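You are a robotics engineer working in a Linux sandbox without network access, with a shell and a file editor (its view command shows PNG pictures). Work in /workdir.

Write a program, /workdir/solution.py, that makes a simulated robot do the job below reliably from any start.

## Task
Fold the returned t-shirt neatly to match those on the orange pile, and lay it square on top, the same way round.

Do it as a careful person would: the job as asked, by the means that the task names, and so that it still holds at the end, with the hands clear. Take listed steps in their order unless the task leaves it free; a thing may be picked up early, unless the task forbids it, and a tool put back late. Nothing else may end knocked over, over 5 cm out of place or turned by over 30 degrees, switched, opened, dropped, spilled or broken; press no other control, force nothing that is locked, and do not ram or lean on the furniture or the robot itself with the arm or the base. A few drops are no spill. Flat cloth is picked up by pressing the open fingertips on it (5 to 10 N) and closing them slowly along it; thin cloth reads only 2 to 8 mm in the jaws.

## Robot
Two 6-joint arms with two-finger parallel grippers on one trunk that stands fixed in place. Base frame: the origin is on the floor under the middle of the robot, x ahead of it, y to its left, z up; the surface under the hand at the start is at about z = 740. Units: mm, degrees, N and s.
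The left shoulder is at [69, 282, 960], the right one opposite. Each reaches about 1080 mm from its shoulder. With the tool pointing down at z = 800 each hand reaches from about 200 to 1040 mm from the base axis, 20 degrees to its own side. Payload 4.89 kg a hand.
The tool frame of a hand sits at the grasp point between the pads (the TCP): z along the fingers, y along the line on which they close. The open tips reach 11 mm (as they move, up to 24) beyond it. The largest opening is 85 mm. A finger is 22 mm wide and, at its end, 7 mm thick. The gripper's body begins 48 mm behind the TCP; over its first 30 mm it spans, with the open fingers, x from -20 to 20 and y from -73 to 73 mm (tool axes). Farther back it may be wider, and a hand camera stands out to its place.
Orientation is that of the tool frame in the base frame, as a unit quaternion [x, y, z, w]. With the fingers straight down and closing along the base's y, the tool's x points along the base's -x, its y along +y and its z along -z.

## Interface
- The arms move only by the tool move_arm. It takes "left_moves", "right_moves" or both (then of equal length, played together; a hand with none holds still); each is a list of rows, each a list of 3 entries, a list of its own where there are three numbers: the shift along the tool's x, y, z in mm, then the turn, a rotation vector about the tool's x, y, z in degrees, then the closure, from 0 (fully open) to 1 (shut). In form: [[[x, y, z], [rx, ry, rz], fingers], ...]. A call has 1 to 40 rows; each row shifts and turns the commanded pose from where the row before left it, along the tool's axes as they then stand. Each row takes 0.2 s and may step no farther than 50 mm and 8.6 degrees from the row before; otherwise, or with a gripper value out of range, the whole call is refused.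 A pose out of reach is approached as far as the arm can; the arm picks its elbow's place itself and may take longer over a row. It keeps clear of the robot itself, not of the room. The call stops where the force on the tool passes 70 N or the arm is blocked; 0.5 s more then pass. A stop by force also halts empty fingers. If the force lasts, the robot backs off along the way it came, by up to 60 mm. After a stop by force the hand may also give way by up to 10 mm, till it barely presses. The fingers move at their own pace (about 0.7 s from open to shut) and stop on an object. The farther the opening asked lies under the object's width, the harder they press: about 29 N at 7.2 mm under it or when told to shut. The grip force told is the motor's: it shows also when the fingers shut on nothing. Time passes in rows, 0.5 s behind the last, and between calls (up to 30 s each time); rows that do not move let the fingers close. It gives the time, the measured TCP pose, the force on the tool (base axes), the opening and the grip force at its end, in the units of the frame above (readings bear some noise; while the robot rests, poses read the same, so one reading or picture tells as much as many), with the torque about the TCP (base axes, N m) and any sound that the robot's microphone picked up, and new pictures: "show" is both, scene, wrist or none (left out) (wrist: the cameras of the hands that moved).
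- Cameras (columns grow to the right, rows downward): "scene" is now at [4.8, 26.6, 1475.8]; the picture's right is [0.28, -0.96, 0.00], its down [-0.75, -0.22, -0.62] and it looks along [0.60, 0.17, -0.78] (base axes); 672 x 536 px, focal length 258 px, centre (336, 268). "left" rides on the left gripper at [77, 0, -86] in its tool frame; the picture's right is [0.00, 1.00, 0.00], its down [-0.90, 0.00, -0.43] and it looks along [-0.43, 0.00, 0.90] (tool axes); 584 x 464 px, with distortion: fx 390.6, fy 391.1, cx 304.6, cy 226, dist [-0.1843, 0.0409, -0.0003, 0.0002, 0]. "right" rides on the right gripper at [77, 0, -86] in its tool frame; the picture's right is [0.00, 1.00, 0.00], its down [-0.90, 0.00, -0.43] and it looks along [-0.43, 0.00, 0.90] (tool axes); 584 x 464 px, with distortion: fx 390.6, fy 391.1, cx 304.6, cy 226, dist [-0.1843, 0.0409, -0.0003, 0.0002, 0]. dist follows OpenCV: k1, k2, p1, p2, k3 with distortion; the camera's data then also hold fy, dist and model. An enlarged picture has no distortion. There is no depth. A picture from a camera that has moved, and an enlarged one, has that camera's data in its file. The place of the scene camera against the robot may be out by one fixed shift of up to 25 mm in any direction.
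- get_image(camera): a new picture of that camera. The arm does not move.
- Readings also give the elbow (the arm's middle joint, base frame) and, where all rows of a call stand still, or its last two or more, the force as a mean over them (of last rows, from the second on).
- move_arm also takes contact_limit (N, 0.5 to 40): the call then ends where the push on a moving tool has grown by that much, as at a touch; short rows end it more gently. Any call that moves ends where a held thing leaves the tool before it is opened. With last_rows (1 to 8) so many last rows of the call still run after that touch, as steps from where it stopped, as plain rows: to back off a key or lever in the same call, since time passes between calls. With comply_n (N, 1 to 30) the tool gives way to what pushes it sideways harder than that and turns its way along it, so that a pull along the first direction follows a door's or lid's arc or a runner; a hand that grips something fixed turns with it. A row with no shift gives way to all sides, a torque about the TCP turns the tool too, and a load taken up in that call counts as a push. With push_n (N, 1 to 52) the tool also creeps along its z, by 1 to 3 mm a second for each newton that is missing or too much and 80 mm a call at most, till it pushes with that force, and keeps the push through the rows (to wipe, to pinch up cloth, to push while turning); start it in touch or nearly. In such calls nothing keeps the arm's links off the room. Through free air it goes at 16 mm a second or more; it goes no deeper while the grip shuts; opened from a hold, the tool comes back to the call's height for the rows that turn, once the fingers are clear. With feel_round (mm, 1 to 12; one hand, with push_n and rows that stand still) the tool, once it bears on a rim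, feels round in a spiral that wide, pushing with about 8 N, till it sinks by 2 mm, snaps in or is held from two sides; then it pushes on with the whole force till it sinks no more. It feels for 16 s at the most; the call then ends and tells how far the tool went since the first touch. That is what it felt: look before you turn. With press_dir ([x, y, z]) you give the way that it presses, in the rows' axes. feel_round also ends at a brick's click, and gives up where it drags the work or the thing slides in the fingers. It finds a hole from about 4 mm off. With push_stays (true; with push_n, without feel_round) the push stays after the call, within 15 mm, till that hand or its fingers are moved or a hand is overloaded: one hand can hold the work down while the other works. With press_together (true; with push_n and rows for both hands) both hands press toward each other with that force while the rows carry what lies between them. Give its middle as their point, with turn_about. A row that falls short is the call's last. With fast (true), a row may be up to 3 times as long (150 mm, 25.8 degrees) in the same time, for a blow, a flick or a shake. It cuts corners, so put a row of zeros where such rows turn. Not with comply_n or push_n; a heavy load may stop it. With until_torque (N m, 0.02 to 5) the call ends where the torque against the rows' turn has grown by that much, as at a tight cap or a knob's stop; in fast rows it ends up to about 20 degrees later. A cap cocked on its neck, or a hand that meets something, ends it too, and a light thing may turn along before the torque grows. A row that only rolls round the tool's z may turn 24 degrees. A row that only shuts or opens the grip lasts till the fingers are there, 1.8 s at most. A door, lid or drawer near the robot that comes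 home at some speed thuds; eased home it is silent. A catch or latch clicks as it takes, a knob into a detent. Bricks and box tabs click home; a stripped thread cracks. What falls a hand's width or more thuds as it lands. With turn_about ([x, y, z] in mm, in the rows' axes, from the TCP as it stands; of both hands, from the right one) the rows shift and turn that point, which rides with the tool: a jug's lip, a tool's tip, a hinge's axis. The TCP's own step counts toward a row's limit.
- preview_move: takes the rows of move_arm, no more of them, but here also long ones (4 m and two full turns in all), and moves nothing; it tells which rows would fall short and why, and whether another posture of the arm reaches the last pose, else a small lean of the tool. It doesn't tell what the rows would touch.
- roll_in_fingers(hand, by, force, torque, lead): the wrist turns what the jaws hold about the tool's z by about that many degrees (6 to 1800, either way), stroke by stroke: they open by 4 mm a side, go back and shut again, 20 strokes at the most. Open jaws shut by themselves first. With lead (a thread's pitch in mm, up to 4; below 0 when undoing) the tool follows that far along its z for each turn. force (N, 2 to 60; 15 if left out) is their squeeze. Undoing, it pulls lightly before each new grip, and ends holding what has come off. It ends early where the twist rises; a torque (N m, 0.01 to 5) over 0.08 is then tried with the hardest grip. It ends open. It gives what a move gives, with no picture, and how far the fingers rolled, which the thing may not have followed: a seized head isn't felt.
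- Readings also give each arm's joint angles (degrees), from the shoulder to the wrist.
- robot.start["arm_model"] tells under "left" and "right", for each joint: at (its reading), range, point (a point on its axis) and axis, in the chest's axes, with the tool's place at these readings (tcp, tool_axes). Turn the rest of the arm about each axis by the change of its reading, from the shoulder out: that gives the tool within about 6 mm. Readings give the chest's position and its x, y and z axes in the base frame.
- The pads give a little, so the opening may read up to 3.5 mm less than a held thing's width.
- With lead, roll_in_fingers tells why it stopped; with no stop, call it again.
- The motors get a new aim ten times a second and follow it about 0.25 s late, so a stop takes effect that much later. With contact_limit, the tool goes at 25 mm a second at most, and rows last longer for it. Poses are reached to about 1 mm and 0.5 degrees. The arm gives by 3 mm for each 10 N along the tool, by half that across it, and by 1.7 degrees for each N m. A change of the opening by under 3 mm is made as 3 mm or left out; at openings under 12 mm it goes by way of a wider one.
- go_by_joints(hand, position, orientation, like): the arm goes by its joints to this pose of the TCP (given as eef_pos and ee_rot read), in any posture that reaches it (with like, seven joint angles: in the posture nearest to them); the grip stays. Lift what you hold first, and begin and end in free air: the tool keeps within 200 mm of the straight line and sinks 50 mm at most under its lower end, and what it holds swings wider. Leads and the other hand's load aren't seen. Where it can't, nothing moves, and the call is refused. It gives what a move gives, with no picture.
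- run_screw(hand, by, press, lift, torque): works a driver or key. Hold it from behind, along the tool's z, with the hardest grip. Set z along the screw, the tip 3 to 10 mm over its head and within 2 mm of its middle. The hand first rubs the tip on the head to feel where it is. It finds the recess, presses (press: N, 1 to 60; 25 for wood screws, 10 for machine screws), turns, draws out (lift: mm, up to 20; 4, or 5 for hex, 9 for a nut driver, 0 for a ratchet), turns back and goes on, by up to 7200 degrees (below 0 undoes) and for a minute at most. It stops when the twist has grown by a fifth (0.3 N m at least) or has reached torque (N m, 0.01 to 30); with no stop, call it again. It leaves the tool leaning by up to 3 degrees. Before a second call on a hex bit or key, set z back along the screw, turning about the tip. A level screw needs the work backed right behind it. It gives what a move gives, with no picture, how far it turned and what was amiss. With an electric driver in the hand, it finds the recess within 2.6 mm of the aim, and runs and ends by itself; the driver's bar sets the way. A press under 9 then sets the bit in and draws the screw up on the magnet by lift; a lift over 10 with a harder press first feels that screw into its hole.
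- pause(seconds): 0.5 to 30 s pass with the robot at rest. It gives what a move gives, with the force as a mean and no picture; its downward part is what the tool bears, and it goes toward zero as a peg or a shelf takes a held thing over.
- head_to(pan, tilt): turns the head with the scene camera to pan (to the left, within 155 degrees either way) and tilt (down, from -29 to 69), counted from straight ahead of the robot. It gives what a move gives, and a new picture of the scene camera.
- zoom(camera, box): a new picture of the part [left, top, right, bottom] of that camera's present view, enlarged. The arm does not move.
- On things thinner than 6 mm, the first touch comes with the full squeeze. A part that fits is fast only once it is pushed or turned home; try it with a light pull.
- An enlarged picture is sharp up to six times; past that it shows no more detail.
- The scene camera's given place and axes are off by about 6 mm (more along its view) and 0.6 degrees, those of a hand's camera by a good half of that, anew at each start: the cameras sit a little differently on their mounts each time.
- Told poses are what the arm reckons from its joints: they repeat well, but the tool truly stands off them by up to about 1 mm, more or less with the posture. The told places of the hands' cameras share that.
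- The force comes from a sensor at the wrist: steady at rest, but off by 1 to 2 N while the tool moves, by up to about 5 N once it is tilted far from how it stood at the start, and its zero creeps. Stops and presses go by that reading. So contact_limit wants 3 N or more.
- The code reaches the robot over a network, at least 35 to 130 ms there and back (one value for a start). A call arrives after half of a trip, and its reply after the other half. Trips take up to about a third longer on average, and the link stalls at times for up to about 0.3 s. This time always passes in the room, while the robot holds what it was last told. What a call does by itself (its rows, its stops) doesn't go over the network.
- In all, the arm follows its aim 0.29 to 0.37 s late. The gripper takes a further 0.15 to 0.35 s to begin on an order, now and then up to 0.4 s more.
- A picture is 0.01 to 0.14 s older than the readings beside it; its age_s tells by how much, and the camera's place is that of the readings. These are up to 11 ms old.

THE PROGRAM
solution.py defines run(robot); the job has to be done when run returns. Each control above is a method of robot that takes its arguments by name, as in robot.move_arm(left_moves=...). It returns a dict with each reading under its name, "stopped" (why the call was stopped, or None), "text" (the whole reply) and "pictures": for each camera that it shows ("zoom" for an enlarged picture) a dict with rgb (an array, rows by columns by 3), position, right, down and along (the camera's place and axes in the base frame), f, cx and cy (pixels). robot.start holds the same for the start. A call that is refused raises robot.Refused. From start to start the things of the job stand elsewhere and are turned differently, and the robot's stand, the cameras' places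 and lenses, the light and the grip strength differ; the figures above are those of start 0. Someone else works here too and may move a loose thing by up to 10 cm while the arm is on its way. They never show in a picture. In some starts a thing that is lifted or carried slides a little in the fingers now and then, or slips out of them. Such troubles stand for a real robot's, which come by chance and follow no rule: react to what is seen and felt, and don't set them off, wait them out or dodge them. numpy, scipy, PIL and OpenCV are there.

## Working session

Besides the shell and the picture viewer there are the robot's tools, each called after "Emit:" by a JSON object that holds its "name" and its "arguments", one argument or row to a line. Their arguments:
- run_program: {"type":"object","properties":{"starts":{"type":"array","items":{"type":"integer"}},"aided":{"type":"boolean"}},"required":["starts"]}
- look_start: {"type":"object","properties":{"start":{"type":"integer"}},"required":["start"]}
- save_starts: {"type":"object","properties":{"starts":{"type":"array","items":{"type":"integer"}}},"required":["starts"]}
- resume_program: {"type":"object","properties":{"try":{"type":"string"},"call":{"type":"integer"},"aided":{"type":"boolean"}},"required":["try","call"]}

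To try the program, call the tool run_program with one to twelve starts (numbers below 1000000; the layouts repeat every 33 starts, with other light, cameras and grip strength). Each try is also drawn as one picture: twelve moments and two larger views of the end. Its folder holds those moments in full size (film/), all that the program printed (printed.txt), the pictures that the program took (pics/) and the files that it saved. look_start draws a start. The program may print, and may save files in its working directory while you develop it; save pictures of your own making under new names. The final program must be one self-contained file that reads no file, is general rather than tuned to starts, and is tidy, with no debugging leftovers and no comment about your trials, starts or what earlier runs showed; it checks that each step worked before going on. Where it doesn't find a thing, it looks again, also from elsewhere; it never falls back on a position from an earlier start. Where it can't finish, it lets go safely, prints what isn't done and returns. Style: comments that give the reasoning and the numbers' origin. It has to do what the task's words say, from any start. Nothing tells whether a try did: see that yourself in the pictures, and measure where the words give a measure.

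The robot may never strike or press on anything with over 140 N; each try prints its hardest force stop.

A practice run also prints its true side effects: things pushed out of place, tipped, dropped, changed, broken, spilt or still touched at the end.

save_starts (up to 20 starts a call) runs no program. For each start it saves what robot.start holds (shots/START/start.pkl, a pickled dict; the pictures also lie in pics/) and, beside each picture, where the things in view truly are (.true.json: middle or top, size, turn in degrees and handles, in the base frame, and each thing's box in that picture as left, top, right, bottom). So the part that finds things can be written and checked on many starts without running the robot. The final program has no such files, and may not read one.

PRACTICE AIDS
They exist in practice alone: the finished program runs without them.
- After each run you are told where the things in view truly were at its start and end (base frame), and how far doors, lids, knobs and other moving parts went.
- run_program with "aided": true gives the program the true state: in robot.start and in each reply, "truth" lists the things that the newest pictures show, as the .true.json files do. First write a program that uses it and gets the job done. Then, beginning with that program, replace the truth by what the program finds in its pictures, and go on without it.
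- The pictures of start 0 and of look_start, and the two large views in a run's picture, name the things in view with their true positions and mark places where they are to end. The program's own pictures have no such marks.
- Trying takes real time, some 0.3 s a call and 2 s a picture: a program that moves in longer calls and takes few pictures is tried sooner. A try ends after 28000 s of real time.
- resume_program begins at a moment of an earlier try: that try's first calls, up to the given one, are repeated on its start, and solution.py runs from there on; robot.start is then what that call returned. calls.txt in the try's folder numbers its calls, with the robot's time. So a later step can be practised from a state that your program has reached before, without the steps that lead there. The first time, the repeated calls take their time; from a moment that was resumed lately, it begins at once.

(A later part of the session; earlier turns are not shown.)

```bash
cd /workdir; ls; ls src dev; wc -l src/*; cat build.sh; cat dev/m.sh; ls -d */ ; ls runs 2>/dev/null | tail -30
```

```text
build.sh
dev
out
pics
runs
shots
solution.py
src
start0
dev:
base.py
e1.py
e2.py
e3.py
e4.py
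e5.py
e6.py
e7.py
e8.py
e9.py
last.sh
layouts.py
m.sh
mont.py
montage0.py
t1.py
t2.py
t_mask.py
vis.py

src:
00_head.py
10_arms.py
20_vision.py
30_shirt.py
40_job.py
50_spread.py
80_run.py
90_dev.py
   52 src/00_head.py
  180 src/10_arms.py
  149 src/20_vision.py
   45 src/30_shirt.py
  235 src/40_job.py
  188 src/50_spread.py
   22 src/80_run.py
   56 src/90_dev.py
  927 total
#!/bin/bash
# build.sh [final]
cd /workdir
if [ "$1" = final ]; then cat src/[0-8]*.py | grep -v '#DBG' > solution.py; else cat src/*.py > solution.py; fi
python3 -c "import ast;ast.parse(open('solution.py').read())" && wc -l solution.py
#!/bin/bash
# m.sh RUN pattern cols scale : montage of saved views over all starts
cd /workdir
python3 - "$@" <<'P'
import sys,glob,cv2,numpy as np,re
run,pat,cols,sc=sys.argv[1],sys.argv[2],int(sys.argv[3]),float(sys.argv[4])
fs=[f for f in glob.glob(f'runs/{run}*/*.jpg') if re.search(pat,f)]
fs.sort(key=lambda f:(f.split('/')[1][:3],int(f.split('start')[1].split('/')[0]),f))
ims=[]
for f in fs:
    im=cv2.imread(f); im=cv2.resize(im,None,fx=sc,fy=sc,interpolation=cv2.INTER_AREA if sc<1 else cv2.INTER_CUBIC)
    cv2.putText(im,f.split('start')[1][:-4],(4,14),0,0.5,(0,255,255),1); ims.append(im)
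H=max(i.shape[0] for i in ims);W=max(i.shape[1] for i in ims)
M=np.zeros((H*((len(ims)+cols-1)//cols),W*cols,3),np.uint8)
for k,i in enumerate(ims): M[k//cols*H:k//cols*H+i.shape[0],k%cols*W:k%cols*W+i.shape[1]]=i
cv2.imwrite('out/a.png',M); print(len(ims),M.shape)
P
dev/
out/
pics/
runs/
shots/
src/
start0/
009_start25
009_start4
009_start7
010_start0
011_start0
012_start0
013_start0
013_start1
013_start11
013_start12
013_start15
013_start16
013_start19
013_start24
013_start3
013_start32
013_start7
013_start9
014_start0
014_start1
014_start10
014_start12
014_start14
014_start17
014_start2
014_start22
014_start27
014_start30
014_start4
014_start9
```

```bash
cd /workdir; cat src/00_head.py src/10_arms.py src/20_vision.py
```

```text
"""Fold the returned t-shirt and lay it on the pile.

Units are mm, degrees and N. Places are (x, y) in the base frame; heights count from the table.
"""
import re

import cv2
import numpy as np
from scipy import ndimage, optimize
from scipy.spatial.transform import Rotation

HANDS = ("left", "right")
SIDE = {"left": 1, "right": -1}
OTHER = {"left": "right", "right": "left"}
TABLE_Z = 740.0


class Setback(Exception):
    """A step did not work. The shirt is looked at afresh and taken up again."""


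class GiveUp(Exception):
    """The job cannot be finished."""


def vec(*values):
    return np.array(values, float)


def norm(v):
    return float(np.linalg.norm(v))


def unit(v):
    return np.asarray(v, float) / max(norm(v), 1e-9)


def heading(v):
    return float(np.degrees(np.arctan2(v[1], v[0])))


def towards(angle):
    return vec(np.cos(np.radians(angle)), np.sin(np.radians(angle)))


def left_of(v):
    return vec(-v[1], v[0])


def wrap(angle):
    return (angle + 180) % 360 - 180


# ---------------------------------------------------------------- arms

TIP = 22.0  # nearly shut fingertips reach this far beyond the TCP
FINGERS_DOWN = Rotation.from_quat([0, 1, 0, 0])
TOUCHED = "as much as was asked"  # how move_arm words its reasons for a stop
SHIFTED = "left the tool"


def pose(place, height, yaw=0.0, lean=(0.0, 0.0)):
    """Where the fingertips are and how the hand stands.

    At yaw 0 the jaws close along y and the camera is on the robot's side. The lean is the
    level direction in which the fingers point, as long as their angle from the vertical.
    """
    return vec(place[0], place[1], height, yaw, lean[0], lean[1])


def tool_frame(p):
    """TCP and tool rotation of a pose."""
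    rotation = Rotation.from_rotvec([p[5], -p[4], 0], degrees=True)
    rotation = rotation * Rotation.from_euler("z", p[3], degrees=True) * FINGERS_DOWN
    return vec(p[0], p[1], TABLE_Z + p[2]) - rotation.apply([0, 0, TIP]), rotation


def arm_plane(hand, p):
    """Heading of the arm's plane, and the reach that is left over at this pose.

    The lengths are those of robot.start["arm_model"]: first axis through (60, +-420, 960),
    upper arm and forearm 817 together, wrist offsets 133.3 and 99.7, and 242 on to the TCP.
    """
    side = SIDE[hand]
    tcp, rotation = tool_frame(p)
    fingers = rotation.apply([0, 0, 1])
    wrist = tcp - 242 * fingers - vec(60, 420 * side, 960)
    angle = heading(wrist) + side * np.degrees(np.arcsin(min(1.0, 133.3 / norm(wrist[:2]))))
    normal = np.append(-left_of(towards(angle)), 0)
    forearm_end = wrist - 99.7 * unit(np.cross(normal, fingers))
    return angle, 817 - norm(forearm_end - normal * (forearm_end @ normal))


def in_reach(hand, p):
    """Reachable with a little to spare: a fully stretched arm is slow and inexact."""
    return arm_plane(hand, p)[1] >= 10


def leaned_into_reach(hand, p):
    """The pose with the least added outward lean that the arm reaches."""
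    if in_reach(hand, p):
        return p
    outward = pose((0, 0), 0, 0, towards(arm_plane(hand, p)[0]))
    for angle in range(1, 80):
        if in_reach(hand, p + angle * outward):
            return p + angle * outward
    raise Setback("a place is out of reach")


class Arms:
    """Moves the hands through absolute poses, which move_arm wants as relative rows."""

    def __init__(self, robot):
        self.robot = robot
        self.reading = robot.start
        self.opening = {hand: 85.0 for hand in HANDS}
        self.holding = set()
        self.pose = {}  # as wished, before any lean that the reach adds
        self.aim = {}   # as last commanded
        for hand in HANDS:
            self.adopt(hand)

    def measured(self, hand):
        return (vec(*self.reading[hand + "_eef_pos"]),
                Rotation.from_quat(self.reading[hand + "_ee_rot"]))

    def adopt(self, hand):
        """Go on from where the hand really is, as the robot does after a move that fell short."""
        tcp, rotation = self.aim[hand] = self.measured(hand)
        fingers = rotation.apply([0, 0, 1])
        lean = unit(fingers[:2]) * np.degrees(np.arccos(np.clip(-fingers[2], -1, 1)))
        upright = Rotation.from_rotvec([-lean[1], lean[0], 0], degrees=True) * rotation
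        tip = tcp + TIP * fingers
        self.pose[hand] = pose(tip, tip[2] - TABLE_Z, 0, lean)
        plane = arm_plane(hand, self.pose[hand])[0]
        self.pose[hand][3] = plane + wrap(heading(upright.apply([0, 1, 0])) - 90 - plane)

    def place(self, hand):
        return self.pose[hand][:2].copy()

    def at_height(self, hand, height):
        p = self.pose[hand].copy()
        p[2] = height
        return p

    def rows_along(self, paths, step):
        """Cut the hands' paths into equally many frames, none too far from the one before."""
        frames = {hand: [] for hand in paths}
        begin = {hand: self.pose[hand] for hand in paths}
        for i in range(max(map(len, paths.values()))):
            end = {hand: path[min(i, len(path) - 1)] for hand, path in paths.items()}
            count, excess = 0, 1.0
            while excess >= 1:
                count = max(count + 1, int(count * excess))
                if count > 200:
                    raise Setback("the arm finds no smooth way")
                part, excess = {}, 0.0
                for hand in paths:
                    wishes = np.linspace(begin[hand], end[hand], count + 1)[1:]
                    part[hand] = [(p, *tool_frame(leaned_into_reach(hand, p))) for p in wishes]
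                    tcp, rotation = frames[hand][-1][1:] if frames[hand] else self.aim[hand]
                    for _, next_tcp, next_rotation in part[hand]:
                        turn = np.degrees((rotation.inv() * next_rotation).magnitude())
                        excess = max(excess, norm(next_tcp - tcp) / step, turn / 8.4)
                        tcp, rotation = next_tcp, next_rotation
            for hand in paths:
                frames[hand] += part[hand]
            begin = end
        return frames

    def move(self, paths, step=48, rest=0, opening=None, **options):
        """Play a pose, or a list of poses, for each hand named. Tells whether a touch ended it.

        step is the longest row in mm, so it sets the speed; rest adds rows that stand still.
        """
        paths = {hand: np.atleast_2d(path) for hand, path in paths.items()}
        if opening is not None:
            self.opening.update(dict.fromkeys(paths, opening))
            self.holding -= set(paths)
        for _ in range(12):
            frames = {hand: rows + rows[-1:] * rest
                      for hand, rows in self.rows_along(paths, step).items()}
            stop, done = self.play({hand: rows[:40] for hand, rows in frames.items()}, options)
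            for hand in sorted(self.holding):
                if not self.has_cloth(hand):
                    self.holding.discard(hand)
                    raise Setback(f"the {hand} hand lost the cloth")
            if TOUCHED in stop:
                return True
            # Cloth that only shifts in the jaws also ends a call; then the move goes on.
            if stop and SHIFTED not in stop:
                raise Setback(f"a move was cut short: {stop}")
            paths = {hand: [wish for wish, _, _ in rows[done:]] for hand, rows in frames.items()}
            if not any(paths.values()):
                return False
        raise Setback("a move does not come to its end")

    def play(self, frames, options):
        """One call of move_arm. Returns why it stopped, if it did, and how many rows it finished."""
        begin = {hand: (self.pose[hand], self.aim[hand][0]) for hand in frames}
        moves = {}
        for hand in frames:
            rows = moves[hand + "_moves"] = []
            for self.pose[hand], tcp, rotation in frames[hand]:
                last_tcp, back = self.aim[hand][0], self.aim[hand][1].inv()
                rows.append([back.apply(tcp - last_tcp).tolist(),
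                             (back * rotation).as_rotvec(degrees=True).tolist(),
                             1 - self.opening[hand] / 85])
                self.aim[hand] = tcp, rotation
        self.reading = self.robot.move_arm(**moves, **options)
        stop = self.reading["stopped"] or ""
        log_call(self, frames, stop)  #DBG
        for hand in frames:
            tcp, rotation = self.measured(hand)
            miss = norm(tcp - self.aim[hand][0])
            if TOUCHED in stop:
                # Moves to a touch are straight, and the robot's aim stays on their line.
                line = self.aim[hand][0] - begin[hand][1]
                part = (tcp - begin[hand][1]) @ line / max(line @ line, 1e-9)
                self.pose[hand] = begin[hand][0] + part * (self.pose[hand] - begin[hand][0])
                self.aim[hand] = tool_frame(leaned_into_reach(hand, self.pose[hand]))
            elif stop or miss > 8 or (rotation.inv() * self.aim[hand][1]).magnitude() > 0.06:
                self.adopt(hand)
                if miss > 20 and not stop:
                    stop = "a hand fell short of its aim"
        row = re.search(r"in row (\d+)", stop)
        return stop, int(row[1]) - 1 if row else len(rows)

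    def has_cloth(self, hand):
        """Shut jaws read about 0 when empty, and 2 to 8 mm with cloth between them."""
        return self.reading[hand + "_opening"] > 0.9


# ---------------------------------------------------------------- seeing

CELL = 2.0  # side of a cell of the plan, which covers all that the arms reach
PLAN_ORIGIN = vec(150, -1200)
PLAN = PLAN_ORIGIN + CELL * np.moveaxis(np.indices((550, 1200)), 0, -1)


def cell_of(places):
    return np.rint((np.asarray(places) - PLAN_ORIGIN) / CELL).astype(int)


def value_at(grid, places):
    cells = np.clip(cell_of(places), 0, np.array(grid.shape[:2]) - 1)
    return grid[cells[..., 0], cells[..., 1]]


def polygon_mask(corners):
    mask = np.zeros(PLAN.shape[:2], np.uint8)
    cv2.fillPoly(mask, [cell_of(corners)[:, ::-1].astype(np.int32)], 1)
    return mask > 0


def grown(mask, by):
    """The mask widened by so many mm all round, or narrowed if negative."""
    size = 2 * int(round(abs(by) / CELL)) + 1
    disc = cv2.getStructuringElement(cv2.MORPH_ELLIPSE, (size, size))
    return (cv2.dilate if by > 0 else cv2.erode)(mask.astype(np.uint8), disc) > 0


def area(mask):
    return float(mask.sum()) * CELL ** 2


def blobs(mask, least_area):
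    """The connected parts of a mask, largest first."""
    labels, _ = ndimage.label(mask)
    sizes = np.bincount(labels.ravel())[1:] * CELL ** 2
    return [labels == i + 1 for i in np.argsort(-sizes) if sizes[i] >= least_area]


def to_pixels(picture, x, y):
    """Pixel coordinates of the rays (x, y, 1) in the camera's axes."""
    if picture.get("dist") is not None:
        r2 = np.minimum(x * x + y * y, 2.0)
        stretch = 1 + picture["dist"][0] * r2 + picture["dist"][1] * r2 * r2
        x, y = x * stretch, y * stretch
    return picture["cx"] + picture["f"] * x, picture["cy"] + picture.get("fy", picture["f"]) * y


def unhidden_pixels(picture):
    """Which pixels show the room: a hand's camera also sees its own two fingers."""
    clear = np.ones(picture["rgb"].shape[:2], np.uint8)
    clear[:3] = clear[-3:] = clear[:, :3] = clear[:, -3:] = 0
    if "opening" in picture:
        inner = picture["opening"] / 2 - 3
        end = 27 - 13 * (picture["opening"] / 85) ** 2
        # Corners of a finger and of its linkage in the tool frame, with a little margin.
        parts = ([(x, y, z) for x in (-13, 13) for y, z in
                  ((inner, end), (inner + 13, end), (inner + 20, -35), (inner, -35))],
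                 [(x, y, z) for x in (-19, 19) for y, z in
                  ((inner + 3, -30), (inner + 36, -30), (76, -60), (inner - 9, -60))])
        for part in parts:
            for side in (1, -1):
                x, y, z = (np.array(part) * (1, side, 1) - (77, 0, -86)).T
                depth = 0.90 * z - 0.43 * x
                u, v = to_pixels(picture, y / depth, (-0.90 * x - 0.43 * z) / depth)
                cv2.fillConvexPoly(clear, cv2.convexHull(np.c_[u, v].astype(np.int32)), 0)
    return clear


def sample(picture, points):
    """The colours that a picture shows at these points in space, and where it shows them."""
    rays = (points - picture["position"]).astype(np.float32)
    depth = np.maximum(rays @ np.float32(picture["along"]), 1)
    u, v = to_pixels(picture, rays @ np.float32(picture["right"]) / depth,
                     rays @ np.float32(picture["down"]) / depth)
    u, v = u.astype(np.float32), v.astype(np.float32)
    smooth = cv2.GaussianBlur(picture["rgb"].astype(np.float32), (0, 0), 0.8)
    seen = cv2.remap(unhidden_pixels(picture), u, v, cv2.INTER_NEAREST) > 0
    return cv2.remap(smooth, u, v, cv2.INTER_LINEAR), seen & (depth > 1)


def redness(rgb):
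    """About 0.24 on the orange cloth and under 0.05 on the table, the floor and the print."""
    return (rgb[..., 0] - rgb[..., 1]) / (rgb.sum(-1) + 15)


ORANGE = 0.10


class View:
    """Pictures laid out as one plan, true for things at the given height."""

    def __init__(self, pictures, height=3.0):
        self.pictures = pictures
        points = np.dstack([PLAN, np.full(PLAN.shape[:2], TABLE_Z + height)])
        total = np.zeros(PLAN.shape[:2], np.float32)
        self.rgb = np.zeros(points.shape, np.float32)
        for picture in pictures:
            rgb, seen = sample(picture, points)
            # The steepest view errs least over thick cloth; dark grey is the other gripper.
            rays = points - picture["position"]
            weight = seen * (rays[..., 2] ** 2 / (rays ** 2).sum(-1)) ** 6
            weight[(rgb.max(-1) < 70) & (np.ptp(rgb, axis=-1) < 12)] *= 1e-3
            self.rgb += rgb * weight[..., None]
            total += weight
        self.seen = total > 0
        self.rgb[self.seen] /= total[self.seen, None]
        self.orange = grown(grown(redness(self.rgb) > ORANGE, -2), 2)
        self.cloth = ndimage.binary_fill_holes(self.orange)


def blueness(rgb):
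    """Even all over the table, shadows included, and some 0.08 lower on the floor."""
    return (rgb[..., 2] - rgb[..., 0]) / (rgb.sum(-1) + 15)


class Box:
    """The rectangle that folded cloth fills. Its axis points to the collar end."""

    def __init__(self, mask, collar_side):
        points = PLAN[mask]
        angle = cv2.minAreaRect(points.astype(np.float32))[2]
        self.axis = max((towards(angle + turn) for turn in (0, 90, 180, 270)),
                        key=lambda axis: axis @ collar_side)
        for _ in range(3):
            # The long sides give the direction; the ends, with their round corners, are left out.
            along, across = points @ self.axis, points @ left_of(self.axis)
            foot, head = np.percentile(along, (0.5, 99.5))
            stations = np.linspace(foot + 25, head - 45, 12)
            slices = [across[abs(along - station) < 5] for station in stations]
            if min(map(len, slices)) == 0:
                raise Setback("the cloth has no even outline")
            sides = np.array([(cut.min(), cut.max()) for cut in slices])
            self.centre = self.axis * (foot + head) / 2 + left_of(self.axis) * sides.mean()
            slope = np.polyfit(stations, sides.mean(1), 1)[0]
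            self.axis = unit(self.axis + slope * left_of(self.axis))
        self.length = head - foot + CELL
        self.width = float(np.median(sides[:, 1] - sides[:, 0])) + CELL
        self.fill = area(mask) / (self.length * self.width)

    def point(self, along, across=0.0):
        return self.centre + along * self.axis + across * left_of(self.axis)

    def corners(self):
        return np.array([self.point(a * self.length / 2, b * self.width / 2)
                         for a, b in ((1, 1), (1, -1), (-1, -1), (-1, 1))])
```

```bash
cd /workdir; cat src/30_shirt.py src/40_job.py
```

```text
# ---------------------------------------------------------------- the shirt

# Half the outline of the shirt lying flat, as (across from the middle, up from the hem):
# hem corner, armpit, the sleeve's two tips, shoulder, neck point, neck.
HALF_OUTLINE = vec((155, 0), (160, 254), (200, 247), (244, 287), (141, 373), (57, 435), (0, 425))
SHIRT_LENGTH = 435.0
SHIRT_WIDTH = 312.0


def extreme(cloth, near, direction, radius):
    """The end of the cloth in a direction, within a radius of a place."""
    points = PLAN[cloth]
    points = points[np.linalg.norm(points - near, axis=1) < radius]
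    if len(points) < 20:
        raise Setback("no cloth where an end of the shirt should be")
    reach = points @ direction
    return points[reach > reach.max() - 4].mean(0)


class Hem:
    """The end of an outline that is most like the hem: square, and as wide as the shirt.

    up points from it to the collar. Only ends that face the robot or away from it are tried,
    within 40 degrees, since the two hands must stand side by side to take one.
    """
    BAND = 150.0

    def __init__(self, cloth):
        points = PLAN[cloth]
        self.squareness = 0.0
        for angle in (*range(-40, 41), *range(140, 221)):
            up = towards(angle)
            along, across = points @ up, points @ left_of(up)
            foot = np.percentile(along, 0.5)
            band = across[along < foot + self.BAND]
            low, high = np.percentile(band, (0.5, 99.5))
            squareness = len(band) * CELL ** 2 / (self.BAND * max(high - low, 200))
            squareness -= max(abs(high - low - SHIRT_WIDTH) - 15, 0) / 400
            if squareness > self.squareness:
                self.squareness, self.up = squareness, up
                self.corners = sorted((foot * up + side * left_of(up) for side in (low, high)),
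                                      key=lambda corner: -corner[1])
        self.lies_free = self.squareness > 0.92


# ---------------------------------------------------------------- hands on cloth

JAWS = 46.0  # opening for a pinch: about 25 mm of cloth under the jaws gives a firm hold


def pinch_pose(hand, place, closing, usual_yaw=0.0):
    """The hand on the table with its jaws closing along a direction, or None if out of reach.

    Both fingertips must touch, so it may lean only about the closing line, and by 30 degrees
    at most, which keeps the camera off the table.
    """
    plane = arm_plane(hand, pose(place, 0))[0]
    yaws = [heading(closing) + turn for turn in (-270, -90, 90, 270)]
    yaw = min((y for y in yaws if abs(y - plane) < 150), key=lambda y: abs(y - usual_yaw))
    for angle in sorted(range(-30, 31, 2), key=abs):
        p = pose(place, 0, yaw, angle * left_of(closing))
        if in_reach(hand, p):
            return p
    return None


def raised(p, by):
    return p + (0, 0, by, 0, 0, 0)


def shifted(p, by):
    return p + (by[0], by[1], 0, 0, 0, 0)


class Workplace:
    """The table, the pile and the free room beside it, and the ways to look and to pinch there."""

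    def __init__(self, robot):
        self.robot = robot
        self.arms = Arms(robot)
        self.table_blue = {}
        self.pile = None

    # Looking

    def picture(self, hand):
        picture = dict(self.robot.get_image(camera=hand)["pictures"][hand])
        picture["opening"] = self.arms.reading[hand + "_opening"]
        return picture

    def look(self, centre, hands=HANDS, height=3.0):
        """With the cameras outward, each hand sees 740 by 370 mm on its side of the centre."""
        self.arms.move({hand: pose(centre + (0, 190 * SIDE[hand]), 400, -90 * SIDE[hand])
                        for hand in hands}, opening=85.0)
        return View([self.picture(hand) for hand in hands], height)

    def look_down(self, hand, place, yaw):
        """A picture from straight above a place; leaning 13 degrees centres the unhidden view."""
        camera_side = -towards(yaw)
        self.arms.move({hand: pose(place - 52 * camera_side, 370, yaw, 13 * camera_side)},
                       opening=85.0)
        return self.picture(hand)

    def shirt_in(self, view):
        """The cloth in a view that is not the pile."""
        free = grown(grown(view.cloth & self.over_table & ~self.pile_room, -4), 4)
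        found = blobs(free, 8000)
        if not found:
            raise Setback("the shirt is not in view")
        return view.cloth & grown(found[0], 10)

    def find_roughly(self):
        """Where the head camera sees the orange thing nearest to the robot's middle."""
        picture = self.robot.start["pictures"]["scene"]
        for pan in (0, 40, -40, None):
            places = [PLAN[blob].mean(0) for blob in blobs(View([picture], 25).cloth, 12000)]
            if places:
                return min(places, key=lambda place: abs(place[1]))
            if pan is not None:
                picture = self.robot.head_to(pan=pan, tilt=48)["pictures"]["scene"]
        raise GiveUp("no shirt is in view")

    def table_in(self, hand, picture):
        """What a picture shows at all, and what of it is the table or lies on it."""
        view = View([picture], 0)
        blue = cv2.GaussianBlur(blueness(view.rgb), (0, 0), 1.0)
        around_cloth = grown(view.cloth, 50) & ~grown(view.cloth, 20) & view.seen
        if hand not in self.table_blue and around_cloth.any():
            self.table_blue[hand] = np.median(blue[around_cloth])
        table = blue > self.table_blue.get(hand, np.inf) - 0.04
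        return view.seen, view.seen & (table | grown(view.cloth, 15))

    def survey(self):
        """Find the table's edges and the pile, and choose the place to work at."""
        heap = self.find_roughly()
        pictures = self.look(np.clip(heap, (520, -250), (760, 250))).pictures
        seen, table = np.any([self.table_in(*pair) for pair in zip(HANDS, pictures)], axis=0)
        for hand in (*HANDS * 4, None):
            top = PLAN[max(blobs(grown(grown(table, -8), 8), 1e4), key=area, default=table)]
            (self.near, right), (self.far, left) = np.percentile(top, (0.2, 99.8), axis=0)
            self.ends = {"left": left, "right": right}
            if hand is None:
                break
            # Each hand follows the table to its end, and stays well inside what is known of it.
            side, middle = SIDE[hand], min(self.near + 380, 760)
            beyond = [(x, self.ends[hand] + 25 * side) for x in np.arange(-250, 251, 10) + middle]
            if value_at(seen & ~table, beyond).sum() < 10:
                self.arms.move({hand: pose((middle, self.ends[hand] - 130 * side), 400, 0,
                                           (-8, 14 * side))})
                pictures.append(self.picture(hand))
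                more_seen, more_table = self.table_in(hand, pictures[-1])
                seen, table = seen | more_seen, table | more_table
        self.over_table = polygon_mask([(self.near - 60, left + 60), (self.far + 60, left + 60),
                                        (self.far + 60, right - 60), (self.near - 60, right - 60)])

        things = blobs(View(pictures, 30).cloth & self.over_table, 15000)
        log_survey(self, pictures, table)  #DBG
        if len(things) < 2:
            raise GiveUp("the pile and the returned shirt were not both found")
        # Of the two, the pile is the one that better fills a rectangle.
        heap, pile = (PLAN[thing] for thing in sorted(things[:2], key=lambda thing: area(thing) / (
            np.prod(cv2.minAreaRect(PLAN[thing].astype(np.float32))[1]))))
        self.carrier = "left" if pile[:, 1].mean() > heap[:, 1].mean() else "right"
        self.measure_pile(pile.mean(0))

        # Both arms reach best straight ahead; the spread shirt needs 265 mm to either side.
        room = dict(self.ends)
        room[self.carrier] = min(self.pile.corners()[:, 1] * SIDE[self.carrier]) * SIDE[self.carrier]
        self.room = room["right"] + 20, room["left"] - 20
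        half = min(265, np.ptp(self.room) / 2)
        self.middle = float(np.clip(0, self.room[0] + half, self.room[1] - half))
        self.front = max(self.near, 390.0)  # nearer than this the arms are cramped
        self.centre = vec(min(self.front + 250, 760), self.middle)
        self.robot.head_to(pan=heading(self.centre), tilt=42)
        return heap.mean(0)

    def measure_pile(self, place):
        """Two pictures from above: the print's shift between them gives the pile's height."""
        hand = self.carrier
        yaw = -90 * SIDE[hand]
        guess = 40.0
        pictures, prints = [], []
        for shift in (-70, 70):
            picture = self.look_down(hand, place + (shift, -30 * SIDE[hand]), yaw)
            view = View([picture], guess)
            top = self.blob_at(view.cloth, place)
            if area(top & ~view.orange) < 1500:
                raise Setback("the print on the pile is not in view")
            pictures.append(picture)
            prints.append(PLAN[top & ~view.orange].mean(0))
        baseline = pictures[1]["position"][:2] - pictures[0]["position"][:2]
        parallax = (prints[0] - prints[1]) @ unit(baseline)
        drop = pictures[0]["position"][2] - TABLE_Z - guess
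        self.pile_height = guess + drop * parallax / (norm(baseline) + parallax)
        view = View(pictures, self.pile_height - 4)
        top = self.blob_at(view.cloth, place)
        # The print is on the chest, at the end away from the collar.
        self.pile = Box(top, PLAN[top].mean(0) - PLAN[top & ~view.orange].mean(0))
        self.pile_room = grown(polygon_mask(self.pile.corners()), 22)
        log_pile(self, view)  #DBG

    @staticmethod
    def blob_at(mask, place):
        found = blobs(mask, 10000)
        if not found:
            raise Setback("the cloth is not in view")
        return min(found, key=lambda blob: norm(PLAN[blob].mean(0) - place))

    # Pinching

    def pinch(self, grips, view, thickness=12.0):
        """Pinch the cloth; grips give each hand's pose and the direction into the cloth.

        The fingertips press on it and shut. A hand that comes up empty tries farther in.
        """
        arms = self.arms
        if any(p is None for p, _ in grips.values()):
            raise Setback("a part of the shirt is out of reach")
        if len(grips) == 2 and norm(grips["left"][0][:2] - grips["right"][0][:2]) < 135:
            raise Setback("there is no room for both hands")
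        arms.move({hand: raised(p, thickness + 60) for hand, (p, _) in grips.items()}, opening=JAWS)
        self.check_unmoved(view, grips)
        for farther in (0, 8, 16):
            spots = {hand: shifted(p, farther * inward) for hand, (p, inward) in grips.items()
                     if hand not in arms.holding}
            arms.move({hand: raised(p, thickness + 4) for hand, p in spots.items()}, opening=JAWS)
            for hand, p in spots.items():
                if not arms.move({hand: raised(p, -8)}, step=5, contact_limit=5):
                    raise Setback("the fingers met no table")
            # The touch leaves about 3 N; 1 mm more makes the 5 to 10 N that rucks the cloth up.
            arms.move({hand: raised(arms.pose[hand], -1) for hand in spots}, rest=4, opening=0.0)
            arms.holding |= {hand for hand in spots if arms.has_cloth(hand)}
            if arms.holding >= set(grips):
                return
            arms.move({hand: raised(arms.pose[hand], 15) for hand in spots
                       if hand not in arms.holding})
        raise Setback("the cloth could not be pinched")

    def check_unmoved(self, view, grips):
        """Someone may have moved the cloth while the hands were on their way."""
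        hand = next(iter(grips))
        now = View([self.picture(hand)], 6)
        around = np.linalg.norm(PLAN - grips[hand][0][:2], axis=-1) < 90
        around &= now.seen & view.seen
        gone = around & grown(view.orange, -25) & ~now.cloth
        come = around & now.orange & ~grown(view.cloth, 40)
        log_moved(self, area(gone), area(come), area(around))  #DBG
        if area(gone) + area(come) > 900:
            raise Setback("the shirt has been moved")

    def release(self, hands):
        """Open, and draw the fingers back along their own line so that they drag nothing."""
        arms = self.arms
        arms.move({hand: arms.pose[hand] for hand in hands}, rest=1, opening=36.0)
        arms.move({hand: arms.pose[hand] - np.append(
            tool_frame(arms.pose[hand])[1].apply([0, 0, 80]), (0, 0, 0)) for hand in hands}, step=30)

    def stand_aside(self, hand):
        return pose((self.front + 130, self.middle + 430 * SIDE[hand]), 330, -90 * SIDE[hand])

    def put_down(self):
        """After a setback: lay whatever is held on the table and free both hands."""
        arms = self.arms
        held = [hand for hand in sorted(arms.holding) if arms.has_cloth(hand)]
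        arms.holding.clear()
        for hand in HANDS:
            if hand not in held:
                arms.move({hand: arms.pose[hand]}, rest=1, opening=85.0)
                arms.move({hand: [arms.at_height(hand, max(arms.pose[hand][2], 180)),
                                  self.stand_aside(hand)]})
        if held:
            apart = 120 * (len(held) - 1)
            spots = {hand: self.centre + (0, apart * SIDE[hand]) for hand in held}
            arms.move({hand: [arms.at_height(hand, max(arms.pose[hand][2], 200)),
                              pose(spot, 200), pose(spot + (60, 0), 70)]
                       for hand, spot in spots.items()})
            self.release(held)
```

```bash
cd /workdir; cat src/50_spread.py src/80_run.py src/90_dev.py
```

```text
# ---------------------------------------------------------------- spreading the shirt out

class Spreading:
    """From a heap to a shirt flat on its face.

    The lowest point of a hanging shirt is a cuff or a hem corner, so taking it by that point
    twice gives two opposite ends. Stretched between them and dragged onto the table it lies
    smooth, doubled once, with both cuffs free. The same by the cuffs frees the hem corners,
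    and by the hem corners it hangs open and can be laid flat.
    """

    def __init__(self, place):
        self.place = place
        self.arms = place.arms
        self.random = np.random.default_rng(0)

    def take_anywhere(self, near):
        """Pinch an outlying part of the heap; chance picks among them so that retries differ."""
        place = self.place
        view = place.look(np.clip(near, (520, place.middle - 200), (760, place.middle + 200)),
                          height=15)
        cloth = place.shirt_in(view)
        middle = PLAN[cloth].mean(0)
        rim = PLAN[grown(cloth, -14) & ~grown(cloth, -18) & ~grown(place.pile_room, 40)]
        rim = rim[(rim[:, 0] > place.near + 35) & (rim[:, 1] > place.ends["right"] + 35)
                  & (rim[:, 1] < place.ends["left"] - 35)]
        merit = np.linalg.norm(rim - middle, axis=1) + self.random.uniform(0, 25, len(rim))
        for spot in rim[np.argsort(-merit)]:
            hand = "left" if spot[1] > place.middle else "right"
            inward = unit(middle - spot)
            p = pinch_pose(hand, spot, inward)
            if p is not None:
                log_view(place, view, "heap", [spot])  #DBG
                self.arms.move({OTHER[hand]: place.stand_aside(OTHER[hand])})
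                place.pinch({hand: (p, inward)}, view, thickness=70)
                return hand
        raise Setback("no part of the shirt can be reached")

    def trail(self, hand):
        """Let the shirt hang from one hand, then lay it out as a rope with its lowest point last.

        Returns the view, that point and the direction from it into the cloth.
        """
        place, arms, side = self.place, self.arms, SIDE[hand]
        start = vec(place.front + 120, place.middle - 170 * side)
        end = vec(start[0] + 270, np.clip(place.middle + 290 * side, *place.room) - 20 * side)
        # No two points of the shirt are over 500 mm apart, so from 535 mm it hangs free.
        arms.move({hand: [arms.at_height(hand, 140), pose(start, 535)],
                   OTHER[hand]: place.stand_aside(OTHER[hand])}, rest=2)
        arms.move({hand: pose(end, 90)}, step=40)
        view = place.look(place.centre - (60, 0), [OTHER[hand]], height=6)
        cloth = place.shirt_in(view)
        tail = extreme(cloth, start, unit(start - end), 450)
        points = PLAN[cloth]
        inward = unit(points[np.linalg.norm(points - tail, axis=1) < 60].mean(0) - tail)
        log_view(place, view, "tail", [tail, tail + 30 * inward, end])  #DBG
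        return view, tail, inward

    def take_opposite_ends(self, near):
        place, arms = self.place, self.arms
        holder = self.take_anywhere(near)
        for turn in range(4):
            view, tail, inward = self.trail(holder)
            # Opposite ends are 490 mm apart, of which some 70 go into the rise to the hand.
            opposite = norm(tail - arms.place(holder)) > (370 if turn else 440)
            log("tail gap", turn, round(norm(tail - arms.place(holder))))  #DBG
            if not opposite:
                arms.move({holder: arms.at_height(holder, 40)})
                place.release([holder])
                arms.move({holder: place.stand_aside(holder)})
            holder = OTHER[holder]
            place.pinch({holder: (pinch_pose(holder, tail + 8 * inward, inward), inward)},
                        view, thickness=30)
            if opposite:
                return
        raise Setback("no two opposite ends were found")

    def pair(self, x, span, height, turn=0):
        """Both hands side by side; turned by 90 their jaws close along x, cameras outward."""
        return {hand: pose((x, self.place.middle + span / 2 * SIDE[hand]), height,
                           -turn * SIDE[hand]) for hand in HANDS}

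    def carry(self, stations, span, turn=0, **options):
        """Take both hands through a list of (x, height)."""
        pairs = [self.pair(x, span, height, turn) for x, height in stations]
        self.arms.move({hand: [pair[hand] for pair in pairs] for hand in HANDS}, **options)

    def lift_and_stretch(self, x, height, slack, longest, turn=0):
        """Lift with both hands and draw them apart till the cloth is taut. Returns the span."""
        arms = self.arms
        slack = np.clip(norm(arms.place("left") - arms.place("right")) - 15, 230, slack)
        arms.move({hand: [arms.at_height(hand, 110), p]
                   for hand, p in self.pair(x, slack, height, turn).items()}, rest=1)
        arms.move(self.pair(x, longest, height, turn), step=5, contact_limit=3)
        span = norm(arms.place("left") - arms.place("right"))
        log("span", round(span))  #DBG
        log_state(self.place, "stretched")  #DBG
        return span

    def lay_doubled(self):
        """Lay the shirt down by the two far-apart points held. Returns where they came to lie."""
        x = self.place.front + 20
        # Held by opposite ends it hangs 300 mm deep; dragged on the table, it is drawn smooth.
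        span = self.lift_and_stretch(x, 335, 390, 510)
        self.carry([(x + 330, 55), (x + 390, 10)], span - 20, step=40)
        ends = {hand: self.arms.place(hand) for hand in HANDS}
        self.place.release(HANDS)
        return ends

    def take_cuffs(self, view, cloth, ends):
        """Doubled from a cuff to a hem corner, the other cuff sticks out behind that corner."""
        points, line = PLAN[cloth], (ends["left"] + ends["right"]) / 2
        behind = {hand: unit((-1, 0.5 * SIDE[hand])) for hand in HANDS}
        free = max(HANDS, key=lambda hand: ((points - line) @ behind[hand]).max())
        held = OTHER[free]
        cuffs = {free: extreme(cloth, line, behind[free], 450),
                 held: extreme(cloth, ends[held], vec(0, SIDE[held]), 70)}
        if norm(cuffs["left"] - cuffs["right"]) < 280:
            raise Setback("the cuffs were not found")
        grips = {}
        for hand, cuff in cuffs.items():
            inward = unit(points[np.linalg.norm(points - cuff, axis=1) < 60].mean(0) - cuff)
            grips[hand] = pinch_pose(hand, cuff + 10 * inward, inward), inward
        log_view(self.place, view, "cuffs", [p[:2] for p, _ in grips.values() if p is not None])  #DBG
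        self.place.pinch(grips, view, thickness=25)

    def take_hem(self, view, cloth, hem):
        """Pinch across the hem's edge at both corners, so that it can be laid to either side."""
        across = unit(hem.corners[0] - hem.corners[1])
        grips = {}
        for hand, guess in zip(HANDS, hem.corners):
            inward = -SIDE[hand] * across
            # The fingers need the edge where they come down, which a tucked corner changes.
            side = extreme(cloth, guess + 35 * hem.up + 10 * inward, -inward, 32) @ inward
            line = cloth & (abs(PLAN @ inward - side - 15) < 9)
            spot = extreme(line, guess, -hem.up, 80) + 5 * hem.up
            grips[hand] = pinch_pose(hand, spot, hem.up, -90 * SIDE[hand]), hem.up
        log_view(self.place, view, "hem", [p[:2] for p, _ in grips.values() if p is not None])  #DBG
        self.place.pinch(grips, view, thickness=15)

    def print_faces_robot(self):
        """Whether the head camera sees the print on the shirt that hangs between the hands."""
        p = (self.arms.pose["left"] + self.arms.pose["right"]) / 2
        # The print is 180 to 270 mm below the hem; the margin is for the head camera's error.
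        down, across = np.meshgrid(np.arange(130, 320, CELL), np.arange(-80, 80, CELL))
        points = np.dstack([0 * down + p[0], across + p[1], TABLE_Z + p[2] - down])
        picture = self.place.robot.get_image(camera="scene")["pictures"]["scene"]
        red = redness(sample(picture, points)[0])
        log("print area", area(red < 0.4 * np.percentile(red, 75)))  #DBG
        return area(red < 0.4 * np.percentile(red, 75)) > 1200

    def lay_by_hem(self, hem, slide=60, step=40, prelay=None):
        """Lay the shirt on its face: the side that leads in the drag comes to lie underneath."""
        place = self.place
        top = SHIRT_LENGTH + 10
        span = self.lift_and_stretch(place.front + 130, top, 265, 320, turn=90) - 12
        if self.print_faces_robot():
            way, end = -1, place.front + 50
        else:
            # Beyond x = 945 the hem could not be pinched again.
            way, end = 1, min(place.front + 60 + SHIRT_LENGTH, 945)
        start = max(end - way * (top + slide), 370)
        log("way", way, "flip", hem.up[0] * way > 0)  #DBG
        if (hem.up[0] * way < 0) if prelay is None else prelay:
            # On lifting, the sleeves sag to the side that was underneath, and would be tucked in
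            # if that side went down again. Laying it the other way first bends them back.
            self.carry([(start + way * 440, top)], span, 90, rest=1)
            self.carry([(start + way * 110, 150)], span, 90, step=step)
        self.carry([(start, top)], span, 90, rest=1)
        log_scene(place)  #DBG
        self.carry([(end - way * 70, 55), (end, 10)], span, 90, step=step)
        place.release(HANDS)

    def spread(self, near):
        place = self.place
        self.take_opposite_ends(near)
        for _ in range(3):
            ends = self.lay_doubled()
            view = place.look(place.centre)
            cloth = place.shirt_in(view)
            hem = Hem(cloth)
            log("squareness %.2f" % hem.squareness)  #DBG
            if hem.lies_free:
                self.take_hem(view, cloth, hem)
                return self.lay_by_hem(hem)
            self.take_cuffs(view, cloth, ends)
        raise Setback("the hem corners did not come free")


def run(robot):
    dev_begin(robot)  #DBG
    place = Workplace(robot)
    near = place.survey()
    spreading = Spreading(place)
    for attempt in range(2):
        try:
            spreading.spread(near)
            for name, kw in (("A", dict(slide=10)), ("B", dict(slide=60, prelay=False)), ("C", dict(slide=100, step=25)), ("D", None)):
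                view = place.look(place.centre)
                log_view(place, view, "flat" + name, [])
                log_state(place, "flat")
                if kw is None: return
                cloth = place.shirt_in(view)
                hem = Hem(cloth)
                spreading.take_hem(view, cloth, hem)
                spreading.lay_by_hem(hem, **kw)
        except Setback as setback:
            log("SETBACK", setback); print("SETBACK", setback)
            place.put_down()
            near = place.centre

# ---- dev only
import time as _time, pickle as _pickle
DEV = {"n": 0, "t0": _time.time()}
def dev_begin(robot):
    DEV["t0"] = _time.time()
def _truth(place):
    T = place.arms.reading.get("truth") or DEV.get("truth") or []
    return T
def log_call(arms, frames, stop):
    r = arms.reading
    line = "t=%.1f real=%.0f " % (r["time"], _time.time() - DEV["t0"])
    for h in frames:
        line += "%s %s miss %.1f F%s open %.1f gf %.0f | " % (h[0], np.round(arms.pose[h]).astype(int).tolist(), norm(arms.measured(h)[0] - arms.aim[h][0]), r[h + "_wrist_force"], r[h + "_opening"], r[h + "_grasp_force"])
    extra = [l for l in r["text"].splitlines() if "reach" in l or "short" in l or "sound" in l.lower()]
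    with open("calls_log.txt", "a") as f: f.write(line + str(stop or "") + " ".join(extra) + "\n")
    if stop and "as much as was asked" not in stop: log("STOP t=%.1f" % r["time"], stop)
    if any("reach" in l or "short" in l for l in extra): log("SHORT t=%.1f" % r["time"], extra)
def _draw(view, name, marks=(), polys=(), box=(330, 1130, -450, 450)):
    im = np.clip(view.rgb[..., ::-1], 0, 255).astype(np.uint8).copy()
    for poly, c in polys: cv2.polylines(im, [cell_of(poly)[:, ::-1].astype(np.int32)], True, c, 1)
    for m in marks: cv2.circle(im, tuple(int(v) for v in cell_of(m)[::-1]), 3, (0, 255, 0), 1)
    a, b = cell_of([box[0], box[2]]), cell_of([box[1], box[3]])
    im = im[max(a[0], 0):b[0], max(a[1], 0):b[1]][::-1, ::-1].copy()
    DEV["n"] += 1
    cv2.imwrite("v%02d_%s.jpg" % (DEV["n"], name), im, [cv2.IMWRITE_JPEG_QUALITY, 92])
def _box(place): return (place.centre[0] - 350, place.centre[0] + 350, place.middle - 380, place.middle + 380)
def _shirt_truth(place):
    try:
        T = place.robot.get_image(camera="scene").get("truth") if place.robot.start.get("truth") is not None else None
    except Exception: T = None
    for t in T or []:
        if t["name"].startswith("returned"): return t
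def log_view(place, view, name, marks, polys=()):
    _draw(view, name, marks, polys, _box(place))
    with open("v%02d_%s.pkl" % (DEV["n"], name), "wb") as f: _pickle.dump(dict(pictures=view.pictures, marks=marks, centre=place.centre), f)
    log("view v%02d_%s t=%.0f call=%s" % (DEV["n"], name, place.arms.reading["time"], ""))
def log_state(place, name):
    t = _shirt_truth(place)
    if t: log(name, "t=%.0f" % place.arms.reading["time"], [[int(v) for v in p] for p in t["own_corners"]], [int(v) for v in t["neck"]], t["lies_open"], t["top_z"])
def log_survey(place, pictures, table):
    log("table near %.0f far %.0f ends %.0f %.0f, %d pictures" % (place.near, place.far, place.ends["left"], place.ends["right"], len(pictures)))
    _draw(View(pictures, 0), "survey", polys=[([(place.near, place.ends["left"]), (place.far, place.ends["left"]), (place.far, place.ends["right"]), (place.near, place.ends["right"])], (0, 255, 0))], box=(150, 1250, -1200, 1200))
def log_pile(place, view):
    b = place.pile
    T = [(t["centre"], t["yaw"] + 90) for t in (place.robot.get_image(camera=place.carrier).get("truth") or []) if t["name"].startswith("folded")] if place.robot.start.get("truth") is not None else ""
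    log("pile", np.round(b.centre), "dir %.1f size %.0f x %.0f h %.1f" % (heading(b.axis), b.length, b.width, place.pile_height), T)
    _draw(view, "pile", polys=[(b.corners(), (0, 255, 0))], box=(b.centre[0] - 200, b.centre[0] + 200, b.centre[1] - 200, b.centre[1] + 200))
def log_moved(place, gone, come, around):
    with open("calls_log.txt", "a") as f: f.write("moved? gone %.0f come %.0f of %.0f\n" % (gone, come, around))
def log(*a):
    with open("log.txt", "a") as f: print(*a, file=f)
def log_scene(place):
    p = place.robot.zoom(camera="scene", box=[186, 130, 486, 370])["pictures"]["zoom"]
    DEV["n"] += 1
    cv2.imwrite("v%02d_scene.jpg" % DEV["n"], cv2.resize(p["rgb"][..., ::-1], (380, 304), interpolation=cv2.INTER_AREA))
```

```bash
cd /workdir; for s in 0 1 2 4 9 10 12 14 17 22 27 30; do echo "== $s"; grep -E "way|SETBACK|squareness|STOP|SHORT|span|tail gap" runs/014_start$s/log.txt | tr '\n' ';'; echo; done; dev/m.sh 014 'flat' 8 0.62
```

```text
== 0
tail gap 0 338;tail gap 1 459;span 510;squareness 0.82;span 465;squareness 1.01;span 311;way 1 flip True;span 311;way 1 flip False;span 308;way 1 flip False;span 308;way 1 flip False;
== 1
tail gap 0 343;tail gap 1 473;span 510;squareness 0.82;span 465;squareness 1.02;span 309;way -1 flip False;span 311;way -1 flip False;span 303;way -1 flip False;span 304;way -1 flip False;SETBACK a place is out of reach;tail gap 0 404;tail gap 1 451;span 492;squareness 0.81;span 474;squareness 1.02;span 299;way -1 flip False;span 289;way -1 flip False;span 296;way -1 flip False;span 298;way -1 flip False;SETBACK a place is out of reach;
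== 2
tail gap 0 344;tail gap 1 457;span 505;squareness 0.84;span 458;squareness 1.02;span 299;way -1 flip False;span 300;way -1 flip False;span 302;way -1 flip False;span 294;way -1 flip False;SETBACK a place is out of reach;tail gap 0 356;tail gap 1 404;span 458;squareness 0.86;span 338;squareness 0.96;span 284;way -1 flip False;span 291;way -1 flip False;span 292;way -1 flip False;span 296;way -1 flip False;SETBACK a place is out of reach;
== 4
tail gap 0 331;tail gap 1 435;span 476;squareness 0.69;span 457;squareness 0.56;span 446;squareness 0.70;SETBACK the hem corners did not come free;tail gap 0 420;tail gap 1 472;span 505;squareness 0.81;span 417;squareness 1.02;span 296;way -1 flip False;span 294;way -1 flip False;span 294;way -1 flip False;span 295;way -1 flip False;
== 9
tail gap 0 342;tail gap 1 410;span 452;squareness 0.77;span 464;squareness 0.61;span 421;squareness 0.73;SETBACK the hem corners did not come free;tail gap 0 436;tail gap 1 415;span 460;squareness 0.70;span 464;squareness 1.02;span 310;way -1 flip False;span 316;way -1 flip False;span 314;way -1 flip False;span 307;way -1 flip False;
== 10
tail gap 0 335;tail gap 1 470;span 510;squareness 0.84;span 467;squareness 1.02;span 308;way -1 flip False;span 306;way -1 flip False;span 299;way -1 flip False;span 311;way -1 flip False;
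== 12
tail gap 0 357;tail gap 1 443;span 484;squareness 0.73;span 460;squareness 1.01;span 310;way 1 flip True;span 299;way 1 flip False;span 306;way 1 flip False;span 304;way 1 flip False;
== 14
tail gap 0 334;tail gap 1 468;span 510;squareness 0.81;span 470;squareness 1.01;span 312;way -1 flip False;span 309;way -1 flip False;span 311;way -1 flip False;span 300;way -1 flip False;
== 17
tail gap 0 340;tail gap 1 440;span 489;squareness 0.76;span 465;squareness 1.02;span 304;way -1 flip False;span 303;way -1 flip False;span 307;way -1 flip False;span 304;way -1 flip False;
== 22
tail gap 0 337;tail gap 1 463;span 507;squareness 0.80;span 465;squareness 1.02;span 311;way -1 flip False;span 312;way -1 flip False;span 310;way -1 flip False;span 309;way -1 flip False;
== 27
tail gap 0 328;tail gap 1 463;span 508;squareness 0.82;span 468;squareness 1.02;span 307;way -1 flip False;span 306;way -1 flip False;span 307;way -1 flip False;span 306;way -1 flip False;
== 30

48 (1302, 1888, 3)
```

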